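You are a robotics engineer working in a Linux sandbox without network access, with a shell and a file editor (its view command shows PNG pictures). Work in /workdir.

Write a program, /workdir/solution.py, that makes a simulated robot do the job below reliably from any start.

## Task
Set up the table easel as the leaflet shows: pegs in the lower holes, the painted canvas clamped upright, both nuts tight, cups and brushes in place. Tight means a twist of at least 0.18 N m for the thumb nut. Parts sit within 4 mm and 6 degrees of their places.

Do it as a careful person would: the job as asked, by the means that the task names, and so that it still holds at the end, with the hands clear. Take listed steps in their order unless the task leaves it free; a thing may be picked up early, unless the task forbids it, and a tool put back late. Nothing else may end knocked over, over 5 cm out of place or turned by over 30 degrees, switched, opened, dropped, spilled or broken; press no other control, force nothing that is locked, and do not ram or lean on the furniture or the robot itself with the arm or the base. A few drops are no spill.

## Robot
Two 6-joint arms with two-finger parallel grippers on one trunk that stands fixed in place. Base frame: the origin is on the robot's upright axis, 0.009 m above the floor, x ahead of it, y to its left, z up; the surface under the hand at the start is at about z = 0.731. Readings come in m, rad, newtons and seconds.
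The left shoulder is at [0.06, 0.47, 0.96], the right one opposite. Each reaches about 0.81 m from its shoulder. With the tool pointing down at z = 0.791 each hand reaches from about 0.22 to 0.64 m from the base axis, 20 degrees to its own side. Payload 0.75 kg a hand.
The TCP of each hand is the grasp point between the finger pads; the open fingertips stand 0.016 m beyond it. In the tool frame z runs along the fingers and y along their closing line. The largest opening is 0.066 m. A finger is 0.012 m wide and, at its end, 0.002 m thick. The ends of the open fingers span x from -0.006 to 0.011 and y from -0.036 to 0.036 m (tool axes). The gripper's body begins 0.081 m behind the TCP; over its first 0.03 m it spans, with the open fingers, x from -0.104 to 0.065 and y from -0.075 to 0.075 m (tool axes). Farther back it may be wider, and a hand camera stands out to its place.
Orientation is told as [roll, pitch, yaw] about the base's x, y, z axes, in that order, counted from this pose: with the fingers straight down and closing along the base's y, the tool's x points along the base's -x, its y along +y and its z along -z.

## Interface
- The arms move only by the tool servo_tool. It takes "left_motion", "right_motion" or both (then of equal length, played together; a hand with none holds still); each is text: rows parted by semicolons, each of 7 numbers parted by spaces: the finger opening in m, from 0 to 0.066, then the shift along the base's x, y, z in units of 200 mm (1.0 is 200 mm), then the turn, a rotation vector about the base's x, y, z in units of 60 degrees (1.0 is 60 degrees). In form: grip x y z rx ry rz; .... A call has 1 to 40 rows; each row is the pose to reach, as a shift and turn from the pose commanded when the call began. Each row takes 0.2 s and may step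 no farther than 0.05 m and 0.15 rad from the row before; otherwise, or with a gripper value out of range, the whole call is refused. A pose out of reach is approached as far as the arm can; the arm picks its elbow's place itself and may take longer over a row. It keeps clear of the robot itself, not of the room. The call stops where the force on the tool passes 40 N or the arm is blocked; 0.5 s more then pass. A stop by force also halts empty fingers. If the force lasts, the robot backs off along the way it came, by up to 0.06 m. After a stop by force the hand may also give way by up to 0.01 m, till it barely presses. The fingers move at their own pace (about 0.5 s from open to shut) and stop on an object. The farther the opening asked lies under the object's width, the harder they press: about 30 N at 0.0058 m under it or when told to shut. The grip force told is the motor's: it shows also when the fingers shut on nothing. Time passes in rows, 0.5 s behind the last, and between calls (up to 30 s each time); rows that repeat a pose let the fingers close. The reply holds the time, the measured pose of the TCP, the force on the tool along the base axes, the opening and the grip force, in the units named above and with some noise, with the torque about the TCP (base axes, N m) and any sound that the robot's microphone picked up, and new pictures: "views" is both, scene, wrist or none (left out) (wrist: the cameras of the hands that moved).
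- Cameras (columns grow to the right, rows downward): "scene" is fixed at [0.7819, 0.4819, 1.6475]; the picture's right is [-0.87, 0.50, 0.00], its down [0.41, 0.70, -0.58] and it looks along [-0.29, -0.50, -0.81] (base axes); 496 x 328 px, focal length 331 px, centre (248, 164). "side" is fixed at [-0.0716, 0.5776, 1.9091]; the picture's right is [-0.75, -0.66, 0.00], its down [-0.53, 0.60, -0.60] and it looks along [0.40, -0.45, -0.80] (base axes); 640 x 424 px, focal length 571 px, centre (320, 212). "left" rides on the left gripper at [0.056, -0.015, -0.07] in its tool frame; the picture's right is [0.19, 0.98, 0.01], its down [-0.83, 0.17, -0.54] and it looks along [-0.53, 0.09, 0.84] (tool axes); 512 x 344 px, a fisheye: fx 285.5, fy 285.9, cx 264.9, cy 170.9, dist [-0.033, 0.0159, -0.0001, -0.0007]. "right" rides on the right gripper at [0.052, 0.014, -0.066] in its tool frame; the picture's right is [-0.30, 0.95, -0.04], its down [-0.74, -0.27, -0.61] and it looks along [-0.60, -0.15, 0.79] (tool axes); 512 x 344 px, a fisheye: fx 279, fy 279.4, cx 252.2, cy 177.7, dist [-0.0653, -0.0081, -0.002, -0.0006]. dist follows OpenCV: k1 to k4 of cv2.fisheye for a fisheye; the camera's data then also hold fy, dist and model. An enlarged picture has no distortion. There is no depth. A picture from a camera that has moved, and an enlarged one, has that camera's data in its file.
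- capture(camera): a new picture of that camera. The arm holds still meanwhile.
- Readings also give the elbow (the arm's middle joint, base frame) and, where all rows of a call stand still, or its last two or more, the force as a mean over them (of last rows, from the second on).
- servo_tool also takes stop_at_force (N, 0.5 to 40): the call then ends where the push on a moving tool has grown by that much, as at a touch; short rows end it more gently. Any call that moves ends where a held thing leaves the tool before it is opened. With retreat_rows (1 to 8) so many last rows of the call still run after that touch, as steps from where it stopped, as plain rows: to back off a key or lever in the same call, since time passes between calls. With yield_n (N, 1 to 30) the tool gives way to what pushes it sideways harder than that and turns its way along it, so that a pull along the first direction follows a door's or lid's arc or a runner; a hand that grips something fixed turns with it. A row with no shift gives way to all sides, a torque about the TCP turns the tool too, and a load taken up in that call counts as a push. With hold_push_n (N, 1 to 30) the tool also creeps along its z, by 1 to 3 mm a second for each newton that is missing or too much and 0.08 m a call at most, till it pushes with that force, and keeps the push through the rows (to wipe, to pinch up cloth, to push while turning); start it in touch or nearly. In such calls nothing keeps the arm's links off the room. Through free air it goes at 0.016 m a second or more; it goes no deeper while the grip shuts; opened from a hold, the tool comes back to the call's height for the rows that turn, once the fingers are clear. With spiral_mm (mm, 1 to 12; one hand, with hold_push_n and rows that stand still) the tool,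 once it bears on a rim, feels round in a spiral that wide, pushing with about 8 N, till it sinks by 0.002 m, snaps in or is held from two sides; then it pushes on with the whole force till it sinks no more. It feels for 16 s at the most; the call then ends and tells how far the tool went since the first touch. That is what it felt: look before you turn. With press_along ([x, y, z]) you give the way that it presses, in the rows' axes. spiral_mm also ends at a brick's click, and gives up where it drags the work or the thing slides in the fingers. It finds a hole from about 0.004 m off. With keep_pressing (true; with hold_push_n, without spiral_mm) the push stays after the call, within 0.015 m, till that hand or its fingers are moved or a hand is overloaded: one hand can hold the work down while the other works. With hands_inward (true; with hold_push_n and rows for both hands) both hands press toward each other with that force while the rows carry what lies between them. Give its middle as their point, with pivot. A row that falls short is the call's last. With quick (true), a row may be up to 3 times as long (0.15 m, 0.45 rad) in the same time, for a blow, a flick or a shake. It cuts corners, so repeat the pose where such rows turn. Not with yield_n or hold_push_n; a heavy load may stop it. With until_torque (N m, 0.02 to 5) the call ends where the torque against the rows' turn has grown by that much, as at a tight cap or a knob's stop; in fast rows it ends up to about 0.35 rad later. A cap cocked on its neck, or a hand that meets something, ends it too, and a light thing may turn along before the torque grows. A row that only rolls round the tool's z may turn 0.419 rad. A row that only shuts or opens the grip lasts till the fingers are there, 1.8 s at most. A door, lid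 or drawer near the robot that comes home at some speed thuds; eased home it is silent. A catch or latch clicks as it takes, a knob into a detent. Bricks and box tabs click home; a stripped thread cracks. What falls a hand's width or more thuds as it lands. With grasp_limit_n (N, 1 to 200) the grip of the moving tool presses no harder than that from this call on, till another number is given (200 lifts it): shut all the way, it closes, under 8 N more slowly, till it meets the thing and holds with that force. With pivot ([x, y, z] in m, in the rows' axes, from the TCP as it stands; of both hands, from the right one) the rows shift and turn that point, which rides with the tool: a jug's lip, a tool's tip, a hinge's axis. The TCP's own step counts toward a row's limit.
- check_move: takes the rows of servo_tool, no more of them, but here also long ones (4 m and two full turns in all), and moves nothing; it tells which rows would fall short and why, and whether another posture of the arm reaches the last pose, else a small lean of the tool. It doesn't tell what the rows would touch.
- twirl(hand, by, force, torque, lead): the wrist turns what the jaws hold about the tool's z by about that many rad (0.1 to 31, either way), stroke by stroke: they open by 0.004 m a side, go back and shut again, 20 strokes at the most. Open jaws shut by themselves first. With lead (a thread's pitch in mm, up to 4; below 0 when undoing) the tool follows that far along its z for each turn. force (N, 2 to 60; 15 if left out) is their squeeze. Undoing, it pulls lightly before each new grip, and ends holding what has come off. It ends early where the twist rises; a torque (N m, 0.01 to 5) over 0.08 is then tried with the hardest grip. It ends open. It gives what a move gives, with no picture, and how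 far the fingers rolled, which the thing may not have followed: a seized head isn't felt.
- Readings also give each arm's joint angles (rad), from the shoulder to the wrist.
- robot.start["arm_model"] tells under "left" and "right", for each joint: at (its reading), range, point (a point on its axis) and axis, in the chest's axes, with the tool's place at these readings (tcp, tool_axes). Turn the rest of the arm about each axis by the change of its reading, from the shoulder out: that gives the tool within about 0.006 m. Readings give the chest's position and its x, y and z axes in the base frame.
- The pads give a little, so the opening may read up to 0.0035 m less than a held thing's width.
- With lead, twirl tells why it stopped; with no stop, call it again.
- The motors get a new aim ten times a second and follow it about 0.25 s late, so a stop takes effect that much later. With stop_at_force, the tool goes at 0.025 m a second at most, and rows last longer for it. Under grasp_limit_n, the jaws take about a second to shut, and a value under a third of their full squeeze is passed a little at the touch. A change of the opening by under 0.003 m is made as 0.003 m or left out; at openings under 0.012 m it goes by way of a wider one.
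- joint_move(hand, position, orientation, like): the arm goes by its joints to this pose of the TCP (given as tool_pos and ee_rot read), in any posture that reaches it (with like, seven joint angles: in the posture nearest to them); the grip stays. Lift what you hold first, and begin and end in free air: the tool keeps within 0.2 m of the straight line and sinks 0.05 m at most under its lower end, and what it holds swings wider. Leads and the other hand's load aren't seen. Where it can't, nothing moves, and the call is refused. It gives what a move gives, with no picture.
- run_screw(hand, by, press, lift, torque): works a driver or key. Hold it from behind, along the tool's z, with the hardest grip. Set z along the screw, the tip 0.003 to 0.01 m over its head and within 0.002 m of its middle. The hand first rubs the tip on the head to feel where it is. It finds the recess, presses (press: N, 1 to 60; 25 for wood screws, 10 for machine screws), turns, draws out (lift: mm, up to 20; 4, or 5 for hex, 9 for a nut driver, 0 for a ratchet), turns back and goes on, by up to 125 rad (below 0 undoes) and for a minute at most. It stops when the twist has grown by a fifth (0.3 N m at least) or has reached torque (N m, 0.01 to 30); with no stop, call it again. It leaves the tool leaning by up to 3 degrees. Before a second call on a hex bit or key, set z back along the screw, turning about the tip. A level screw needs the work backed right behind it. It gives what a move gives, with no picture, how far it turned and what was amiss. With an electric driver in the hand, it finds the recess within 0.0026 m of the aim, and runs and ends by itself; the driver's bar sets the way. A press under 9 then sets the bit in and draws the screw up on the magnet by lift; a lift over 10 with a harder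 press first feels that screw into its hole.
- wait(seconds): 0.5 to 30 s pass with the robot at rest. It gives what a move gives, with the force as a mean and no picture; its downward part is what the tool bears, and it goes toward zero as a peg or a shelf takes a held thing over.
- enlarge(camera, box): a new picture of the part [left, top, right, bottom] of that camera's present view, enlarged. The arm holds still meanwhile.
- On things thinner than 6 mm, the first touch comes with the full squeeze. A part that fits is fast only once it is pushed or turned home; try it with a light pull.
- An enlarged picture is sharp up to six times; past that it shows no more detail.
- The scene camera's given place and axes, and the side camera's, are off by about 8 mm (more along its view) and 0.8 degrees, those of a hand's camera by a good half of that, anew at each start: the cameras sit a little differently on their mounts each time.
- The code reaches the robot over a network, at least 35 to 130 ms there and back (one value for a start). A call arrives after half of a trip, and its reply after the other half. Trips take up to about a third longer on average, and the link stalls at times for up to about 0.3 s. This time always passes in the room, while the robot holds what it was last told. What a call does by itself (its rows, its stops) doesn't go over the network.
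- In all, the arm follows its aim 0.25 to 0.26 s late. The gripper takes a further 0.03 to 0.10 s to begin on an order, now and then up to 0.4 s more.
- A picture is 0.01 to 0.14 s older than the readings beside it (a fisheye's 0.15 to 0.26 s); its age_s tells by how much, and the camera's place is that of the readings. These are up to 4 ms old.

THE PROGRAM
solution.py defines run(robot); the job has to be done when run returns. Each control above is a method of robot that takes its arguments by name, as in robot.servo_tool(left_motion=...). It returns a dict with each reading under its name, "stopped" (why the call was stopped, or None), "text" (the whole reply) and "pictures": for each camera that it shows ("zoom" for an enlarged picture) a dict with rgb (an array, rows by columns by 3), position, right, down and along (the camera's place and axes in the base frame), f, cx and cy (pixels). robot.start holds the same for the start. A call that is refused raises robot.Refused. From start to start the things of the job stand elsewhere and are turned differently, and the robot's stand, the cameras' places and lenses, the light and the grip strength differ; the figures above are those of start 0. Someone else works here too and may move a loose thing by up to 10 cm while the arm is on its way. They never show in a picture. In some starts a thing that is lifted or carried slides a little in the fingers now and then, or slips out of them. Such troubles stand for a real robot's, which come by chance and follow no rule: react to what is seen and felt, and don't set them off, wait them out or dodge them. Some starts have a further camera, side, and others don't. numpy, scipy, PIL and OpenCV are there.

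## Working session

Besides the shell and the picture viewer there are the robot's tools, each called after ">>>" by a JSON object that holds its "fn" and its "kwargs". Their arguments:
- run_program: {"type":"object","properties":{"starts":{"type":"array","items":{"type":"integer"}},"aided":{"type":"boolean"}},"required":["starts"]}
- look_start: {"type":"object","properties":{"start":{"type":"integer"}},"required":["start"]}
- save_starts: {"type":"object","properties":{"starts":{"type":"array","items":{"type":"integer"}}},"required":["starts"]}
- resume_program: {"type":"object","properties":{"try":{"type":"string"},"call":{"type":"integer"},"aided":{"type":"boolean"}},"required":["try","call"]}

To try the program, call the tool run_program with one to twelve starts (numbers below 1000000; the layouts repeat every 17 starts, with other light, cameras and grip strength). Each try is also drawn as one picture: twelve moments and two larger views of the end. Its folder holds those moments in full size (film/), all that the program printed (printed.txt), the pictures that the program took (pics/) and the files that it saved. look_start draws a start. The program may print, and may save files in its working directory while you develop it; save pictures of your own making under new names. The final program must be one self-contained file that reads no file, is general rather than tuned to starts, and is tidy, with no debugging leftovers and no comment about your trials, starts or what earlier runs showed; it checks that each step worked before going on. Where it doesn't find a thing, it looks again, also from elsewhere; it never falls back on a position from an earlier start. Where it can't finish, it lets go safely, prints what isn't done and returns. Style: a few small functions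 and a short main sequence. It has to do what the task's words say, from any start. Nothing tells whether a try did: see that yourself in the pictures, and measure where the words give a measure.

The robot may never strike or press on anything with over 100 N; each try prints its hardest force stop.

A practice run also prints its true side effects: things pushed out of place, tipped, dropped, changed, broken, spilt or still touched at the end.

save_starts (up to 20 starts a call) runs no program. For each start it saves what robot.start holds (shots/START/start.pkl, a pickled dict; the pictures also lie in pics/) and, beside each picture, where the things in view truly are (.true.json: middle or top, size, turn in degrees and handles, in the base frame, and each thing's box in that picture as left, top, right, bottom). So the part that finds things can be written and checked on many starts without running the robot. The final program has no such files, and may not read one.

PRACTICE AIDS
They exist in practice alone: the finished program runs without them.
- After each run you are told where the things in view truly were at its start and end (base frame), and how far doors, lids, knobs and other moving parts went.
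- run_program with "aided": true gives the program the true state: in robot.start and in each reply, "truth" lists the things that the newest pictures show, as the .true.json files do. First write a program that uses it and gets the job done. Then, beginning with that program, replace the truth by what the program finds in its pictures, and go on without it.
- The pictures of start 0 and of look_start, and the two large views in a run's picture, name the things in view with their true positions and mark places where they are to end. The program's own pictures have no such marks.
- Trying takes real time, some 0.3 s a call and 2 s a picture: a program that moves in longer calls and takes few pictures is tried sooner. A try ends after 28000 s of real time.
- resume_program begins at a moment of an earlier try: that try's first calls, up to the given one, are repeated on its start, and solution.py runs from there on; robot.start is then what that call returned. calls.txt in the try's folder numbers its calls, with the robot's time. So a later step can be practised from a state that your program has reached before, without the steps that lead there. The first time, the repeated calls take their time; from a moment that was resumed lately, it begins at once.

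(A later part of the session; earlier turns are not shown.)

```bash
cd /workdir && cat src/c_arm.py
```

```text
# ---------------------------------------------------------------- arms

TOOL_DOWN = np.diag([-1.0, 1.0, -1.0])
UPPER_ARM, FOREARM, HAND = np.array([0.0596, 0.0, 0.3]), 0.3, 0.1997
LOWEST = np.array([-2.6, -1.6, 0.4, -2.95, 0.22, -2.97])
HIGHEST = np.array([2.6, 1.17, 2.9, 2.95, 2.1, 2.97])
STIFFNESS = np.array([60, 265, 227, 78, 60, 20])       # of the joints, in N m per rad
WIDE_OPEN = 0.066
FREE_SIGHT = turn(-Y * 17 * DEG)        # the middle of what a hand camera sees past its fingers


def hinge(axis, angles, place=(0, 0, 0)):
    """Poses at one place, turned about the y (1) or z (2) axis by each of the angles."""
    poses = np.tile(pose(place), np.shape(angles) + (1, 1))
    a, b = (axis + 1) % 3, (axis + 2) % 3
    poses[..., a, a] = poses[..., b, b] = np.cos(angles)
    poses[..., b, a] = np.sin(angles)
    poses[..., a, b] = -np.sin(angles)
    return poses


def links(joints, shoulder):
    """Poses of the forearm, the wrist's two links and the tool."""
    q = np.moveaxis(np.asarray(joints), -1, 0)
    forearm = hinge(2, q[0], shoulder) @ hinge(1, q[1]) @ hinge(1, q[2], UPPER_ARM)
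    fork = forearm @ hinge(2, q[3], Z * FOREARM)
    wrist = fork @ hinge(1, q[4])
    return forearm, fork, wrist, wrist @ hinge(2, q[5], Z * HAND)


def joints_for(tools, shoulder):
    """Joints that give these tool poses, with the elbow up and the wrist bent forward."""
    wrist = tools[..., :3, 3] - HAND * tools[..., :3, 2] - shoulder
    upper, crank = norm(UPPER_ARM), np.arctan2(UPPER_ARM[0], UPPER_ARM[2])
    bend = np.arccos(np.clip((norm(wrist) ** 2 - upper ** 2 - FOREARM ** 2) / (2 * upper * FOREARM), -1, 1))
    waist = np.arctan2(wrist[..., 1], wrist[..., 0])
    lean = (np.arctan2(norm(wrist[..., :2]), wrist[..., 2]) - crank
            - np.arctan2(FOREARM * np.sin(bend), upper + FOREARM * np.cos(bend)))
    rest = hinge(1, -lean - bend - crank) @ hinge(2, -waist) @ tools
    return np.stack([waist, lean, bend + crank, np.arctan2(rest[..., 1, 2], rest[..., 0, 2]),
                     np.arccos(np.clip(rest[..., 2, 2], -1, 1)),
                     np.arctan2(rest[..., 2, 1], -rest[..., 2, 0])], -1)


def leeway(joints):
    """How far (rad) the joint nearest to a limit is from it."""
    return np.minimum(joints - LOWEST, HIGHEST - joints).min(-1)


def mechanics(joints):
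    """The tool's twist for a turn of each joint, and gravity's torque (N m) on each."""
    forearm, fork, _, tool = links(joints + np.vstack([np.zeros(6), np.eye(6) * 1e-5]), np.zeros(3))
    height = 0.9 * forearm[:, 2, 3] + 0.95 * fork[:, 2, 3] + 0.35 * tool[:, 2, 3]
    spin = (tool[1:, :3, :3] @ tool[0, :3, :3].T)[:, (2, 0, 1), (1, 2, 0)]
    return np.c_[tool[1:, :3, 3] - tool[0, :3, 3], spin].T / 1e-5, 9.81 * (height[1:] - height[0]) / 1e-5


class Lag:
    """How far each motor's aim lies from its joint, through sag and friction. It is learnt as the arm moves."""

    def __init__(self):
        # mrad for each joint: sag by load, friction, friction by load, and a rest that drifts
        self.values = np.ravel([(0, 2.5, 2.5, 15, 9, 0), (2.5, 7, 2.5, 3.5, 3, 3), (0, 1, 0.8, 0, 0, 0), [0] * 6]) / 1000
        self.doubt = np.diag(np.ravel([(0, 0.5, 0.8, 6, 6, 0), (1, 3, 2, 1, 1, 1), (0, 0.3, 0.6, 0, 0, 0), [1] * 6]) ** 2) / 1e6

    def terms(self, joints, way):
        load = mechanics(joints)[1]
        return np.hstack([np.diag(term) for term in (load, way, way * abs(load), np.ones(6))])

    def __call__(self, joints, way):
        return self.terms(joints, way) @ self.values

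    def learn(self, joints, way, seen, moved):
        """Take in the lag seen after the joints have moved by so much through free air."""
        scatter = np.linalg.solve(mechanics(joints)[0], np.diag(np.repeat([0.0008, 0.002], 3)))
        noise = scatter @ scatter.T + np.diag(np.where(moved * way > 0.003, 0.001, 0.03) ** 2)
        self.doubt[18:, 18:] += np.eye(6) * 1e-6 * min(norm(moved), 1)
        terms = self.terms(joints, way)
        gain = np.linalg.solve(terms @ self.doubt @ terms.T + noise, terms @ self.doubt).T
        self.values += gain @ np.clip(seen - terms @ self.values, -0.015, 0.015)
        self.doubt -= gain @ terms @ self.doubt


class Arm:
    """One arm. Its joints and poses are the true ones: the readings, corrected by calibrate()."""

    def __init__(self, robot, name, reply):
        self.robot, self.name, self.reply = robot, name, reply
        self.side = 1 if name == "left" else -1
        self.told_shoulder = np.add(robot.start["chest position"], robot.start["arm_model"][name]["point"][1])
        self.lens = View(robot.start["pictures"][name])
        self.told_mount = inverse(self.told_tool()) @ self.lens.pose
        self.correct(np.zeros(15))
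        self.lag, self.way, self.push = Lag(), np.zeros(6), np.zeros(6)
        self.aim, self.sure = self.told_joints(), False
        self.opening, self.casts = WIDE_OPEN, []

    def correct(self, errors):
        """Take over the offsets of the joints (6), the shoulder (3) and the camera (6)."""
        self.offsets = errors[:6]
        self.shoulder = self.told_shoulder + errors[6:9]
        self.mount = nudged(self.told_mount, errors[9:])

    def reading(self, what):
        return np.array(self.reply[f"{self.name}_{what}"])

    def told_tool(self):
        return pose(self.reading("tool_pos"), Rotation.from_euler("xyz", self.reading("ee_rot")).as_matrix() @ TOOL_DOWN)

    def told_joints(self):
        return joints_for(self.told_tool(), self.told_shoulder)

    @property
    def joints(self):
        return self.told_joints() + self.offsets

    @property
    def pose(self):
        return self.tool_at(self.joints)

    def tool_at(self, joints):
        return links(joints, self.shoulder)[-1]

    def camera_for(self, told_joints):
        return self.tool_at(told_joints + self.offsets) @ self.mount

    def solve(self, tools):
        return joints_for(np.asarray(tools), self.shoulder)

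    def send(self, aims, **options):
        """Play motor aims as rows. Tells whether they ran to their end."""
        tools = links(np.array([self.aim, *aims]), self.told_shoulder)[-1]
        rows = [np.r_[self.opening, twist_to(tools[0], tool) / np.repeat([0.2, np.pi / 3], 3)] for tool in tools[1:]]
        text = "; ".join(" ".join(f"{value:.6f}" for value in row) for row in rows)
        self.reply.update(self.robot.servo_tool(**{f"{self.name}_motion": text}, **options))
        self.aim = aims[-1]
        ended = not self.reply["stopped"] and norm(tools[-1][:3, 3] - self.reading("tool_pos")) < 0.06
        if not ended:
            self.way, self.push = np.zeros((2, 6))
            self.aim, self.sure = self.aim_for(self.joints), False
        return ended

    def hop(self, aim):
        """Set the motors' aims outright. This scatters less than rows do, but is for small steps in free air."""
        tool = links(aim, self.told_shoulder)[-1]
        self.reply.update(self.robot.joint_move(
            hand=self.name, position=tool[:3, 3].tolist(), like=self.reading("joint angles").tolist(),
            orientation=Rotation.from_matrix(tool[:3, :3] @ TOOL_DOWN).as_euler("xyz").tolist()))
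        self.aim, self.sure = aim, True

    def aim_for(self, joints):
        return joints - self.offsets + self.lag(joints, self.way) + self.push @ mechanics(joints)[0] / STIFFNESS

    def bear(self, force, point):
        """From the next move on, push with this force at this point."""
        self.push = np.r_[force, np.cross(point - self.pose[:3, 3], force)]

    def relax(self):
        """Stop pressing on whatever the hand touches."""
        self.way, self.push = np.zeros((2, 6))
        self.send(self.in_rows(self.aim, [self.aim_for(self.joints)], 0.02))

    def aims_along(self, path):
        """Motor aims that lead the joints along a path in spite of sag and friction."""
        held, aims = self.joints, []
        for joints in path:
            moves = abs(joints - held) > 0.0012
            self.way = np.where(moves, np.sign(joints - held), self.way)
            held = np.where(moves, joints, held)
            aims.append(self.aim_for(joints))
        return aims

    def in_rows(self, start, goals, step):
        """Joint values from start through the goals, no farther apart than step (m) at the tool."""
        rows = []
        for goal in goals:
            tools = self.tool_at(np.linspace(start, goal, 21))
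            shift = norm(np.diff(tools[:, :3, 3], axis=0)).max()
            swing = np.sqrt((np.diff(tools[:, :3, :3], axis=0) ** 2).sum((1, 2)).max() / 2)
            count = int(20 * max(shift / step, swing / min(3.2 * step + 0.04, 0.145))) + 1
            rows += list(np.linspace(start, goal, count + 1)[1:])
            start = goal
        return rows

    def follow(self, path, step=0.04, **options):
        """Move through a list of joint values."""
        if not self.sure:
            self.hop(self.aim_for(self.joints))
        aims = self.aims_along(self.in_rows(self.joints, path, step))
        aims = self.in_rows(self.aim, aims, 0.049)
        return all(self.send(aims[first:first + 20], **options) for first in range(0, len(aims), 20))

    def learn(self, before):
        self.lag.learn(self.joints, self.way, self.aim - self.told_joints(), self.joints - before)

    def travel(self, path, step=0.04):
        """Move through free air, slowing down at the end."""
        before, goal = [self.joints, *path][-2:]
        near = [goal + (before - goal) * min(rest / abs(before - goal).max(), 1) for rest in (0.05, 0.012)]
        done = self.follow([*path[:-1], *near, goal], step)
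        if done:
            self.learn(before)
        return done

    def line(self, goal, step=0.01):
        """Joint values along a straight way from the tool's present pose."""
        start = self.pose
        twist = twist_to(start, goal)
        count = int(max(norm(twist[:3]), 0.2 * norm(twist[3:])) / step) + 1
        return self.solve([nudged(start, twist * (k + 1) / count) for k in range(count)])

    def slide(self, goal, step=0.01):
        return self.follow(self.line(goal), step)

    def settle(self, goal, direction, tip, within, tries=8):
        """Come up to the goal along a direction until a point of the tool is that near to its line."""
        joints = self.solve(goal)
        back = self.solve(shifted(goal, -direction * 0.004)) - joints
        back += np.sign(back) * np.maximum(0.006 - abs(back), 0)
        for _ in range(tries):
            miss = carry(self.pose, tip) - carry(goal, tip)
            if norm(np.cross(miss, direction)) < within and abs(miss @ direction) < 2 * MM:
                return True
            self.follow([joints + back])
            before, self.way = self.joints, -np.sign(back)
            self.hop(self.aim_for(joints))
            self.learn(before)
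        return False

    def grip(self, opening, **options):
        self.opening = opening
        self.send([self.aim] * 2, **options)

    def picture(self, box=None):
        """A picture from the hand camera, or an enlarged part of one, with the camera's true pose."""
        self.reply.update(self.robot.wait(seconds=0.5))
        if box is None:
            view = View(self.robot.capture(camera=self.name)["pictures"][self.name])
        else:
            view = View(self.robot.enlarge(camera=self.name, box=[int(v) for v in box])["pictures"]["zoom"])
        view.arm, view.opening = self, float(self.reading("width"))
        view.told_joints = joints_for(view.pose @ inverse(self.told_mount), self.told_shoulder)
        view.pose = self.camera_for(view.told_joints)
        mask_fingers(view, self.mount)
        return view
```

```bash
cd /workdir && cat src/d_vision.py
```

```text
# ---------------------------------------------------------------- seeing

ON_TABLE = [0.005, 0.005, 1e-5, 1e-5, 1e-5, 0.03]
FINGER_SECTIONS = [(16, -6.5, 9.5, 0, 1.5), (-26, -22, 21, 2.5, 20), (-36, -27, 30, 3.5, 24), (-48, -28, 29, 4.5, 26),
                   (-66, -22, 22, 6, 27)]       # z, least and greatest x, least and greatest y from the pad


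def mask_fingers(view, mount):
    """Mark the hand's own fingers and the picture's dark rim as showing nothing."""
    tool = view.pose @ inverse(mount)
    for side in (1, -1):
        rings = [np.array([(x, side * (y + view.opening / 2 / MM), z + 1.5) for x in (x0 - 1.5, x1 + 1.5) for y in (y0 - 1.5, y1 + 1.5)])
                 for z, x0, x1, y0, y1 in FINGER_SECTIONS]
        for near, far in zip(rings, rings[1:]):
            pixels = view.pixels(carry(tool, np.linspace(near, far, 6).reshape(-1, 3) * MM))
            cv2.fillConvexPoly(view.free, cv2.convexHull(np.clip(pixels, -3e4, 3e4).astype(np.int32)), 0)
    view.free[:3] = view.free[-3:] = view.free[:, :3] = view.free[:, -3:] = 0
    if view.dist is not None:
        off = norm(np.dstack(np.meshgrid(*map(np.arange, view.size))) - view.centre)
        view.free[off > 0.88 * view.focus[0]] = 0


def seen_edges(view, shape, at, covers=()):
    """The shape's edge points that a view shows, in the shape's frame: point, tangent, dark side, weight."""
    eye = view.pose[:3, 3]
    edges = shape.outline(carry(inverse(at), eye))
    world = carry(at, edges[0])
    keep = view.shows(view.pixels(world))
    for cover, where, grow in [(shape, at, -0.3 * MM), *((s, p, 1.5 * MM) for s, p in covers)]:
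        keep[keep] = ~cover.hides(carry(inverse(where), eye), carry(inverse(where), world[keep]), grow)
    return [column[keep] for column in edges]


def match_edges(view, shape, at, reach, covers):
    """For each edge point the nearest strong edge across it: point, pixel, normal, weight, clearness, px per m."""
    point, tangent, dark, weight = seen_edges(view, shape, at, covers)
    pixel = view.pixels(carry(at, point))
    along = unit(view.pixels(carry(at, point + tangent * 1e-4)) - pixel)
    normal = along[:, ::-1] * (-1, 1)
    darker = np.sign(((view.pixels(carry(at, point + dark * 1e-4)) - pixel) * normal).sum(1))
    scale = view.focus[0] / np.median(norm(carry(at, point) - view.pose[:3, 3])) if len(point) else 1.0
    span = max(reach * scale, 3.0)
    step = span / 10
    across = np.arange(-11, 12) * step
    line = pixel[:, None] + across[:, None] * normal[:, None]
    image = view.blurred(0.7 * step)
    tones = sum(sample(image, line + k * max(1.5, step) * along[:, None]) for k in (-1, 0, 1)) / 3
    slope = (tones[:, 2:] - tones[:, :-2]) / (2 * min(step, 1)) / (tones.mean((1, 2), keepdims=True) + 12)
    strength = norm(slope) * np.where(darker[:, None] * slope.sum(2) > 0, 0.1, 1)
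    peak = np.zeros(strength.shape, bool)
    peak[:, 1:-1] = (strength[:, 1:-1] >= strength[:, :-2]) & (strength[:, 1:-1] >= strength[:, 2:])
    best = np.clip((np.sqrt(strength) * peak * np.exp(-(across[1:-1] / span) ** 2)).argmax(1), 1, 19)
    each = np.arange(len(best))
    before, top, after = strength[each, best - 1], strength[each, best], strength[each, best + 1]
    offset = across[best + 1] + step * np.clip((before - after) / (2 * (before - 2 * top + after) - 1e-9), -1, 1)
    clear = np.minimum(top / 0.05, 1) ** 2 * peak[each, best]
    return point, pixel + offset[:, None] * normal, normal, weight, clear, scale


class Fit:
    """A shape's pose fitted to the edges in some views, and how well they bear it out.

    spread gives how far it may lie from the guess (3 shifts, 3 turns) in the axes of frame,
    slack how far each camera may lie from where its view has it."""

    def __init__(self, views, shape, guess, spread, frame=None, covers=(), reach=8 * MM, slack=1e-6):
        self.frame, self.blunt = squared(guess if frame is None else frame), shape.blunt
        in_frame = squared(inverse(self.frame) @ guess)
        prior = np.diag(1 / np.r_[spread, np.tile((slack, slack, 4 * slack), len(views))] ** 2)
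        self.values, self.pose = np.zeros(len(prior)), guess
        for span in reach * np.array([1, 1, 0.7, 0.5, 0.35, 0.25, 0.15]):
            matches = [match_edges(view, shape, self.seen_by(view, k), span, covers) for k, view in enumerate(views)]
            for _ in range(3):
                parts = [self.errors(view, k, matches[k], span) for k, view in enumerate(views)]
                miss, slope, weight, close = map(np.concatenate, zip(*parts))
                knowledge = slope.T @ (slope * weight[:, None])
                self.values -= np.linalg.solve(knowledge + prior, slope.T @ (weight * miss) + prior @ self.values)
                self.pose = self.frame @ nudged(np.eye(4), self.values[:6]) @ in_frame
        self.knowledge, self.count = knowledge[:6, :6], len(close)
        self.support = close.sum() / (self.count + 8)

    def seen_by(self, view, index):
        return shifted(self.pose, view.pose[:3, :3] @ self.values[6 + 3 * index:9 + 3 * index])

    def errors(self, view, index, match, span):
        point, pixel, normal, weight, clear, scale = match
        world = carry(self.seen_by(view, index), point)
        here = view.pixels(world + np.vstack([np.zeros(3), np.eye(3) * 1e-5])[:, None])
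        miss = ((here[0] - pixel) * normal).sum(1)
        by_shift = ((here[1:] - here[0]) * normal).sum(2).T / 1e-5
        slope = np.zeros((len(point), len(self.values)))
        slope[:, :3] = by_shift @ self.frame[:3, :3]
        slope[:, 3:6] = np.cross(carry(inverse(self.frame), world), slope[:, :3])
        slope[:, 6 + 3 * index:9 + 3 * index] = by_shift @ view.pose[:3, :3]
        noise = max(0.3 * span * scale, 0.5)
        close = (abs(miss) < max(0.8, self.blunt * scale)) * np.minimum(3 * clear, 1)
        return miss, slope, weight * clear / (1 + (miss / noise) ** 2) ** 2 / (2 * noise) ** 2, close


def chroma(tones):
    """Colours apart from their brightness: how much redder than green, and how much greener than blue."""
    return -np.diff(np.log(tones + 12))


def likeness(colour, tint):
    """From 0 to 1: how far colours depart from the mat's in the way that the tint does."""
    along, across = colour @ tint, colour @ (tint[1], -tint[0])
    return np.clip((along - abs(across)) / np.dot(tint, tint), 0, 1)


def storey(points):
    return np.round(points[:, 2] / 0.007) * 0.007


class Grid:
    """A level raster over the table on which the evidence of several views is gathered."""

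    def __init__(self, views, low, high, step):
        self.views, self.step, self.levels = views, step, {}
        self.places = np.stack(np.meshgrid(*(np.arange(a, b, step) for a, b in zip(low, high)), indexing="ij"), -1)

    def evidence(self, height):
        """At a height: level edges (cosine and sine of twice their normal's angle), plumb edges and colour."""
        if height not in self.levels:
            points = np.insert(self.places, 2, height, 2)
            total = np.zeros(points.shape[:2] + (6,), np.float32)
            for view in self.views:
                cells = 8 * np.argwhere(view.shows(view.pixels(points[::8, ::8])))
                if len(cells):
                    area = tuple(slice(max(a - 8, 0), b + 8) for a, b in zip(cells.min(0), cells.max(0)))
                    total[area] += self.from_above(view, points[area])
            self.levels[height] = total[..., :5] / (total[..., 5:] + 0.3)
        return self.levels[height]

    def from_above(self, view, points):
        pixels, sight = view.pixels(points), points - view.pose[:3, 3]
        shown = cv2.erode(view.shows(pixels).astype(np.uint8), np.ones((3, 3)))
        scale = view.focus[0] / np.median(norm(sight))
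        flat = cv2.GaussianBlur(sample(view.blurred(0.5 * self.step * scale), pixels), (0, 0), 0.7)
        slope = (cv2.Sobel(flat, -1, 0, 1) + 1j * cv2.Sobel(flat, -1, 1, 0)) / (8 * flat.mean(2, keepdims=True) + 100)
        square = (slope ** 2).sum(2)
        edge = square / (abs(square) + 0.05 ** 2)
        plumb = -(edge * np.exp(-2j * np.arctan2(sight[..., 1], sight[..., 0]))).real
        return np.dstack([edge.real, edge.imag, plumb, chroma(flat) - view.cast, shown]) * shown[..., None]

    def mean_round(self, terms, yaw):
        """For each place the mean of some fields over spots round it. A term is (field, spots, weights)."""
        total = 0
        for field, spots, weights in terms:
            cells = np.round(spots[:, :2] @ turn(-Z * yaw)[:2, :2] / self.step).astype(int)
            kernel = np.zeros(2 * abs(cells).max(0) + 1, np.float32)
            np.add.at(kernel, tuple((cells + abs(cells).max(0)).T), weights(yaw))
            total = total + cv2.filter2D(np.float32(field), -1, kernel, borderType=cv2.BORDER_CONSTANT)
        return total / sum(len(spots) for _, spots, _ in terms)

    def edge_terms(self, shape, floor):
        point, tangent = shape.outline(Z * 9)[:2]
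        level = (abs(tangent[:, 2]) < 0.3) & ~shape.hides(Z * 9, point)
        plumb = shape.rows[abs(shape.rows[:, 5]) > 0.99, :3]
        if len(plumb) > 4 * level.sum():
            field = np.mean([self.evidence(floor + height)[..., 2] for height in np.unique(storey(plumb))[3::4]], 0)
            return [(field, plumb, lambda yaw: 1)]
        terms = []
        for height in np.unique(storey(point[level])):
            here = level & (storey(point) == height)
            angle = np.arctan2(tangent[here, 1], tangent[here, 0])
            if here.sum() > 0.15 * level.sum():
                terms += [(self.evidence(floor + height)[..., k], point[here], lambda yaw, a=angle, f=wave: -2 * f(2 * (a + yaw)))
                          for k, wave in enumerate((np.cos, np.sin))]
        return terms

    def match(self, shape, floor, yaws):
        """For each place how well the evidence bears out that the shape stands there, and at which yaw."""
        edges, spots = self.edge_terms(shape, floor), shape.spots
        colours = [(likeness(self.evidence(floor + height)[..., 3:], shape.tint), spots[storey(spots) == height], lambda yaw: 1)
                   for height in np.unique(storey(spots))]
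        best, best_yaw = np.zeros((2,) + self.places.shape[:2])
        for yaw in yaws:
            score = (self.mean_round(edges, yaw) + 0.1) * (self.mean_round(colours, yaw) if colours else 1)
            best, best_yaw = np.maximum(best, score), np.where(score > best, yaw, best_yaw)
        return best, best_yaw

    def peaks(self, scores, count, apart):
        """The cells of the highest scores that lie apart."""
        scores, found = scores.copy(), []
        for _ in range(count):
            found.append(np.unravel_index(scores.argmax(), scores.shape))
            scores[norm(self.places - self.places[found[-1]]) < apart] = -9
        return found


def search_base(view, middle, span, yaws):
    """The best fit of the base in one view, whose camera need not be calibrated yet."""
    grid = Grid([view], middle[:2] - span - 0.17, middle[:2] + span + 0.17, 3.5 * MM)
    near = abs(grid.places - middle[:2]).max(2) < span
    guesses = []
    for floor in middle[2] + np.array([-0.024, -0.012, 0, 0.012, 0.024]):
        scores, best_yaws = grid.match(BASE, floor, yaws)
        cell = grid.peaks(scores * near, 1, 0)[0]
        guesses.append((scores[cell], flat_pose(*grid.places[cell], floor, best_yaws[cell])))
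    guesses = [guess for _, guess in sorted(guesses, key=lambda g: -g[0])[:2]]
    if np.ptp(yaws) > np.pi:
        guesses += [guess @ flat_pose(0, 0, 0, np.pi) for guess in guesses]
    fits = [Fit([view], BASE, guess, [0.02] * 3 + [0.06] * 3, reach=9 * MM) for guess in guesses]
    fits = [Fit([view], BASE, fit.pose, [0.02] * 3 + [0.06] * 3, reach=5 * MM) for fit in fits]
    return max(fits, key=lambda fit: fit.support)


def search_mat(views, floor):
    grid = Grid(views, (0.1, -0.7), (0.85, 0.7), 4 * MM)
    scores, yaws = grid.match(MAT, floor, np.arange(-20, 20, 0.5) * DEG)
    cell = grid.peaks(scores, 1, 0)[0]
    return Fit(views, MAT, flat_pose(*grid.places[cell], floor, yaws[cell]), ON_TABLE)


def calibrate(arms, sightings, base):
    """Fit both arms' errors and the base's pose to (view, base seen from its camera, knowledge)."""
    expected = np.r_[[0.02] * 3, [0.035] * 3, [0.008] * 3, [0.004] * 3, [0.008] * 3]
    scatter = np.diag(np.repeat([0.15 * MM, 0.0008], 3) ** 2)
    weights = [np.linalg.cholesky(np.linalg.inv(np.linalg.inv(knowledge + np.eye(6)) + scatter)).T
               for _, _, knowledge in sightings]

    def misses(values):
        for arm, errors in zip(arms, values[6:].reshape(2, 15)):
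            arm.correct(errors * expected)
        where = nudged(base, values[:6] * 0.01)
        seen = [weight @ twist_to(np.eye(4), inverse(where) @ view.arm.camera_for(view.told_joints) @ from_camera)
                for (view, from_camera, _), weight in zip(sightings, weights)]
        return np.r_[np.ravel(seen), values[6:], where[:2, 2] / 0.002]

    values = least_squares(misses, np.zeros(36), loss="soft_l1", f_scale=2.0).x
    misses(values)
    return nudged(base, values[:6] * 0.01)
```

```bash
cd /workdir && cat src/e_plan.py src/ee_grips.py
```

```text
# ---------------------------------------------------------------- keeping clear

class Thing:
    """Something in the room. It goes along with its holder: a hand, or the part it is fitted to."""

    def __init__(self, name, shape, at):
        self.name, self.shape, self.holder, self.local = name, shape, None, at
        self.seat, self.fitted, self.failures = None, False, 0

    @property
    def pose(self):
        return self.holder.pose @ self.local if self.holder else self.local

    @pose.setter
    def pose(self, at):
        self.local = inverse(self.holder.pose) @ at if self.holder else at

    def pass_to(self, holder):
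        at, self.holder = self.pose, holder
        self.pose = at

    def way_out(self):
        """The shift that lifts it clear of where it rests."""
        return carry(self.seat.pose, self.seat.hover) - self.pose[:3, 3] if self.seat else Z * 0.04

    def corners(self, margin=0.006):
        signs = np.array([(x, y, z) for x in (-1, 1) for y in (-1, 1) for z in (-1, 1)])
        points = np.vstack([carry(middle, signs * half) for middle, half in self.shape.boxes])
        return carry(self.pose, np.where(signs < 0, points.min(0) - margin, points.max(0) + margin))


def beads(*strings):
    """Spheres (x, y, z, radius) strung between pairs of spheres given in mm."""
    spheres = []
    for first, last in strings:
        count = int(norm(np.subtract(last, first)[:3]) / (first[3] + last[3]) * 2.2) + 2
        spheres.append(np.linspace(first, last, count if first != last else 1))
    return np.vstack(spheres) * MM


FOREARM_BEADS = beads(((0, 0, 0, 45), (0, 0, 170, 30)))
FORK_BEADS = beads(((0, 0, -95, 42), (0, 0, -55, 46)), ((0, 0, 0, 40),) * 2)
WRIST_BEADS = beads(((0, 0, 28, 40), (0, 0, 55, 40)))
PALM_BEADS = beads(((-22, 0, -113, 23), (-2, 0, -113, 23)), ((-9, -67, -86, 14), (-9, 67, -86, 14)),
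                   ((9, -67, -86, 14), (9, 67, -86, 14)), ((-30, 0, -93, 11),) * 2, ((22, -15, -94, 11), (22, 15, -94, 11)),
                   ((-73, -12, -121, 16), (-73, 12, -121, 16)), ((-96, -13, -110, 16), (-96, 13, -110, 16)))
FINGER_BEADS = beads(((-4, 1.5, 13.5, 2.8), (-16, 11, -28, 10)), ((7, 1.5, 13.5, 2.8), (16, 11, -28, 10)),
                     ((1.5, 1.5, 13.5, 2.8),) * 2, ((-16, 15, -42, 14), (18, 15, -42, 14)), ((-10, 16, -62, 15), (10, 16, -62, 15)))


def hand_beads(arm, opening):
    finger = FINGER_BEADS + (0, opening / 2, 0, 0)
    camera = np.r_[arm.told_mount[:3, 3] - Z * 14 * MM, 13 * MM]
    return np.vstack([PALM_BEADS, camera, finger, finger * (1, -1, 1, 1)])


def shape_beads(shape):
    """Spheres that fill a shape."""
    spheres = []
    for middle, half in shape.boxes:
        radius = max(half.min(), 4 * MM)
        spans = [np.linspace(-1, 1, int(np.ceil(h / radius))) * max(h - radius, 0) for h in half]
        centres = carry(middle, np.stack(np.meshgrid(*spans), -1).reshape(-1, 3))
        spheres.append(np.c_[centres, np.full(len(centres), 1.3 * radius)])
    return np.vstack(spheres)


def placed(spheres, poses):
    centres = spheres[:, :3] @ np.swapaxes(poses[..., :3, :3], -1, -2) + poses[..., None, :3, 3]
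    return np.concatenate([centres, np.broadcast_to(spheres[:, 3:], centres.shape[:-1] + (1,))], -1)


def arm_beads(arm, joints, hand):
    return np.concatenate([placed(spheres, poses) for spheres, poses in
                           zip((FOREARM_BEADS, FORK_BEADS, WRIST_BEADS, hand), links(joints, arm.shoulder))], -2)


class Obstacles:
    """Boxes and spheres to keep clear of."""

    def __init__(self, things, spheres=np.zeros((0, 4))):
        boxes = [(thing.pose @ middle, half) for thing in things for middle, half in thing.shape.boxes]
        self.frames = np.array([inverse(middle)[:3] for middle, _ in boxes], np.float32)
        self.halves = np.array([half for _, half in boxes], np.float32)
        self.spheres = spheres

    def gap(self, spheres):
        """The least distance to any obstacle, for each set of spheres."""
        if spheres.size > 200000 and len(spheres) > 1:
            return np.concatenate([self.gap(some) for some in np.array_split(spheres, 2)])
        flat = spheres.reshape(-1, 4).astype(np.float32)
        centres, squares = flat[:, :3].T.copy(), np.ones(len(flat), np.float32)
        for frame, half in zip(self.frames, self.halves):
            beyond = np.maximum(abs(frame[:, :3] @ centres + frame[:, 3:]) - half[:, None], 0)
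            squares = np.minimum(squares, (beyond * beyond).sum(0))
        nearest = np.sqrt(squares)
        if len(self.spheres):
            nearest = np.minimum(nearest, (cdist(flat[:, :3], self.spheres[:, :3]) - self.spheres[:, 3]).min(1))
        return (nearest - flat[:, 3]).reshape(spheres.shape[:-1]).min(-1)


def route(arm, goal, obstacles, hand, margin=0.02):
    """A short list of joint values by which the arm gets to the goal without touching anything."""
    start, chance = arm.joints, np.random.default_rng(0)
    ends = np.array([start, goal])
    end_gaps, end_tools = obstacles.gap(arm_beads(arm, ends, hand)), arm.tool_at(ends)[:, :3, 3]

    def free(a, b):
        joints = np.linspace(a, b, int(abs(b - a).max() / 0.03) + 2)
        away = norm(arm.tool_at(joints)[:, None, :3, 3] - end_tools)
        needed = np.minimum(margin, (end_gaps - 0.002 + 0.12 * away).min(1))
        return (obstacles.gap(arm_beads(arm, joints, hand)) >= needed).all()

    if free(start, goal):
        return [goal]
    trees = [[start]], [[goal]]
    for attempt in range(1500):
        spread = 0.15 + attempt / 700
        guess = start + (goal - start) * chance.uniform(-0.1, 1.1) + spread * chance.normal(size=6) * (0.6, 0.6, 0.6, 1, 1, 1)
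        guess = np.clip(guess - (0, 0.8 * spread, 0, 0, 0, 0), LOWEST, HIGHEST)
        grown = []
        for tree in trees:
            nearest = sorted(tree, key=lambda path: norm(path[-1] - guess))[0]
            path = next((p + [guess] for p in (tree[0], nearest) if free(p[-1], guess)), None)
            if path:
                tree.append(path)
                grown.append(path)
        if len(grown) == 2:
            return grown[0][1:] + grown[1][-2::-1]
    return None


def facing(direction, hint):
    """Axes whose z is the direction and whose x is as near to the hint as it can be."""
    z = unit(direction)
    y = unit(np.cross(z, hint))
    return np.stack([np.cross(y, z), y, z], -1)


def sighting_pose(arm, eye, target, spin=0.0):
    """The tool's pose at which its camera stands at the eye and sees the target past the fingers."""
    tool = hinge(2, spin)
    tool[..., :3, :3] = facing(np.subtract(target, eye), (-1, 0, -0.2)) @ tool[..., :3, :3] @ FREE_SIGHT.T
    tool[..., :3, 3] = eye - tool[..., :3, :3] @ arm.mount[:3, 3]
    return tool


def box_around(view, points, least=90):
    """The square of a picture that holds these points."""
    pixels = np.clip(view.pixels(points), 0, view.size)
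    side = np.clip(np.ptp(pixels, axis=0).max() + 12, least, view.size.min())
    corner = np.clip((pixels.min(0) + pixels.max(0) - side) / 2, 0, view.size - side)
    return np.r_[corner, corner + side]


# ---------------------------------------------------------------- choosing grips

PAD = np.array([1.5, 0, 13]) * MM       # where the fingers bear on a thing, in the tool's frame
STAND_OFF = pose(-Z * 0.03)
ROOM, RELEASE = 0.013, 0.008            # how much wider than a thing the fingers open to take it, and to let it go


class Grip:
    """A way to hold a part: the tool's pose in the part's frame, the width held and how awkward it is."""

    def __init__(self, tool, width, cost):
        self.tool, self.width, self.cost = tool, width, cost
        self.opening = min(width + ROOM, WIDE_OPEN)


def pinches(point, across, width, cost=0.0, deep=0.0, slant_cost=0.0, step=12):
    """Grips from all round on one spot of a part (mm). Slant is the tool's angle to the part's z."""
    grips = []
    for slant in np.arange(-180, 180, step) * DEG:
        along = turn(across * slant) @ (-Z if across[2] == 0 else X)
        for side in (across, -across):
            axes = np.stack([np.cross(side, along), side, along], 1)
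            tool = pose(np.array(point) * MM - axes @ (PAD - Z * deep * MM), axes)
            grips.append(Grip(tool, width * MM, cost + slant_cost * abs(slant)))
    return grips


def rail_grips(end, width, height):
    return [grip for x, cost in ((-end, 0.3), (-56, 0.3), (-30, 0.1), (0, 0), (30, 0.1), (56, 0.3), (end, 0.3))
            for grip in pinches((x, 0, height), Y, width, cost)]


def brush_grips(height):
    return [grip for z in (35, height - 46, height - 21) for grip in pinches((0, 0, z), Y, 12, z / 150, 4)]


GRIPS = {
    "upright": [grip for z in (70, 115, 160) for across, width in ((X, 17.8), (Y, 13.8))
                for grip in pinches((0, 0, z), across, width, z / 150)],
    "cross rail": rail_grips(78, 28, 9),
    "ledge": rail_grips(78, 48, 9),
    "clamp": rail_grips(78, 44.8, 11),
    "head rail": rail_grips(70, 21.8, 8.7),
    "peg": [grip for z, cost in ((27, 0), (30, 0.4), (33, 1.2)) for grip in pinches((0, 0, z), Y, 14, cost, 2, 0.6, 6)],
    "canvas": [grip for x, z in ((-62, 88), (-36, 88), (0, 88), (36, 88), (62, 88), (-62, 50), (62, 50), (-62, 12), (62, 12))
               for grip in pinches((x, 0, z), Y, 12, abs(x) / 300, step=10)],
    "nut": [grip for z, cost in ((10, 0), (12, 0.7)) for grip in pinches((0, 0, z), Y, 26.2, cost, 0, 0.3, 6)],
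    "cup": pinches((0, 0, 27), Y, 33.6, deep=3, slant_cost=0.3),
    "yellow brush": brush_grips(101),
    "green brush": brush_grips(111),
    "blue brush": brush_grips(121),
}
RAILS = ("cross rail", "ledge", "clamp", "head rail")
SMALL = ("peg", "nut", "cup")           # too small to be passed from hand to hand
LOOKS_ALIKE = {"upright": 2, "cross rail": 2, "head rail": 2, "ledge": 1, "clamp": 1, "canvas": 1}


def spins(name):
    """The turns about a part's z that leave it as it was."""
    count = LOOKS_ALIKE.get(name, 24)
    return hinge(2, np.arange(count) * 2 * np.pi / count)


def padded(hand):
    """The hand with some room round it, the more the farther from the fingertips."""
    return hand + np.outer(np.clip(0.06 * (PAD[2] - hand[:, 2]), 0, 0.005), (0, 0, 0, 1))


@functools.cache
def usable_grips(arm, name):
    part = Obstacles([Thing(name, SHAPES[name], np.eye(4))])
    return [grip for grip in GRIPS[name] if part.gap(placed(padded(hand_beads(arm, grip.opening)), grip.tool)) > 2 * MM]


def strain(arm, tools, obstacles, opening):
    """How awkward each series of tool poses (last axis) is: infinite if out of reach or too near to something."""
    joints = arm.solve(tools)
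    spare = leeway(joints).min(-1)
    fine = (spare > 0.03) & (abs(np.diff(joints, axis=-2)).max((-1, -2)) < 1.2)
    gap = obstacles.gap(arm_beads(arm, joints[fine], padded(hand_beads(arm, opening)))).min(-1, initial=1)
    costs = np.full(spare.shape, np.inf)
    costs[fine] = np.where(gap > 1 * MM, 0.1 / (spare[fine] + 0.05) + 1 * MM / (abs(gap) + 1 * MM), np.inf)
    return costs


def best_poses(arm, grips, choices, extra, leave, room, obstacles):
    """For each grip the least cost of holding the part at one of its choices of pose, and that pose.

    leave holds the shifts by which the part comes or goes."""
    at = choices @ np.array([grip.tool for grip in grips])[:, None]
    series = np.stack([at @ STAND_OFF, at] + [pose(shift) @ at for shift in leave], 2)
    costs = strain(arm, series, obstacles, max(grip.width for grip in grips) + room) + extra
    best = costs.argmin(1)
    return costs.min(1), np.broadcast_to(choices, at.shape)[np.arange(len(grips)), best]


def pick_costs(arm, grips, part, obstacles):
    """A bar or plate that lies too far off may be taken askew: it comes round as the fingers close."""
    skews = [(0, 0)] + [(lean, 0) for lean in (-3, 3, -6, 6) if part.name in LOOKS_ALIKE]
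    skews = np.array(skews + [(0, yaw) for yaw in (-10, 10, -19, 19, -28, 28) if part.name in RAILS]) * DEG
    choices = np.array([[nudged(at, np.r_[0, 0, 0, (at @ grip.tool)[:3, 0] * lean + Z * yaw], carry(at @ grip.tool, PAD))
                         for at in part.pose @ spins(part.name) for lean, yaw in skews] for grip in grips[:None if skews.any() else 1]])
    outmost = np.array([[abs(carry(grip.tool, PAD)[0]) > 0.065] for grip in grips])
    extra = np.resize(abs(skews) @ (2, 1), choices.shape[1]) * (15 + 30 * outmost)
    return best_poses(arm, grips, choices, extra, [part.way_out()], ROOM, obstacles)


def place_costs(arm, grips, seat, obstacles):
    leave = [seat.pose[:3, :3] @ seat.hover * share for share in (0.5, 1)]
    choices = np.array([seat.pose @ pose(axes=turn(X * lean)) @ spin for spin in spins(seat.name) for lean in seat.leans])
    return best_poses(arm, grips, choices[None], np.resize(3 * np.abs(seat.leans), len(choices)), leave, RELEASE, obstacles)


def meetings(arms, grips, name, place):
    """The pairs of grips with which both hands can hold the part at a place: both indices, cost, the part's pose."""
    poses = np.tile(np.eye(4), (400, 1, 1))
    poses[:, :3, :3] = Rotation.random(len(poses), 0).as_matrix()
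    poses[:, :3, 3] = place - poses[:, :3, :3] @ shape_beads(SHAPES[name])[:, :3].mean(0)
    costs, hands = [], []
    for arm, own in zip(arms, grips):
        tools = np.array([grip.tool for grip in own])
        joints = arm.solve(poses @ tools[:, None])
        spare = np.minimum(leeway(joints), 1.9 - abs(joints[..., 3]))
        raised = (poses @ tools[:, None])[..., 2, 2] > 0.3
        costs.append(np.where((spare > 0.2) & ~raised, 0.1 / abs(spare), np.inf).astype(np.float32))
        hands.append([placed(np.vstack([padded(hand_beads(arm, grip.opening)), WRIST_BEADS - (0, 0, HAND, 0)]), grip.tool)
                      for grip in own])
    pairs, right_hands = [], np.array(hands[1])
    for i, left_hand in enumerate(hands[0]):
        both = costs[0][i] + costs[1]
        near = np.flatnonzero(np.isfinite(both.min(1)))
        pairs += [(i, len(hands[0]) + j, both[j].min() + 0.015 / gap, poses[both[j].argmin()])
                  for j, gap in zip(near, Obstacles([], left_hand).gap(right_hands[near])) if gap > 0.012]
    return pairs


class Plan:
    """For every grip of either hand, what it costs to get the part from there to its seat, and the next move.

    A move is a place, or the index of the other hand's grip, with the part's pose there."""

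    def __init__(self, bench, part, seat):
        self.arms, self.obstacles = bench.arms, bench.round_about(part)
        self.grips = [list(usable_grips(arm, part.name)) for arm in self.arms]
        for arm, own in zip(self.arms, self.grips):
            if part.holder is arm:
                own.append(Grip(inverse(part.local), float(arm.reading("width")), np.inf))
        self.holds = [(arm, grip) for arm, own in zip(self.arms, self.grips) for grip in own]
        self.awkward = np.array([grip.cost for _, grip in self.holds])
        if part.holder in self.arms:
            start = np.where(np.isinf(self.awkward), 0, np.inf)
        else:
            start, self.picks = self.for_all(pick_costs, part)
            start += self.awkward
        self.rest, self.moves = np.full(len(start), np.inf), {}
        self.add_place(seat, 0)
        onward = self.rest + self.awkward
        for stand in bench.stands(part):
            if (start + self.rest).min() > 2.5 + onward.min():
                self.add_place(stand, 2 + (self.for_all(pick_costs, stand)[0] + onward).min())
        if (start + self.rest).min() > 3.5 and part.name not in SMALL:
            self.add_handovers(part.name, np.array([0.3, 0, bench.floor + 0.38]))
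        self.first = (start + self.rest).argmin()
        self.cost = (start + self.rest).min()

    def for_all(self, costs_of, thing):
        each = [costs_of(arm, own, thing, self.obstacles) for arm, own in zip(self.arms, self.grips)]
        return [np.concatenate(column) for column in zip(*each)]

    def offer(self, hold, cost, move):
        if cost < self.rest[hold]:
            self.rest[hold], self.moves[hold] = cost, move

    def add_place(self, place, then):
        if np.isfinite(then):
            for hold, (cost, at) in enumerate(zip(*self.for_all(place_costs, place))):
                self.offer(hold, cost + then, (place, at))

    def add_handovers(self, name, where):
        pairs = meetings(self.arms, self.grips, name, where)
        for left, right, cost, at in pairs * 2:
            for giver, taker in ((left, right), (right, left)):
                self.offer(giver, 2 + cost + self.awkward[taker] + self.rest[taker], (taker, at))
```

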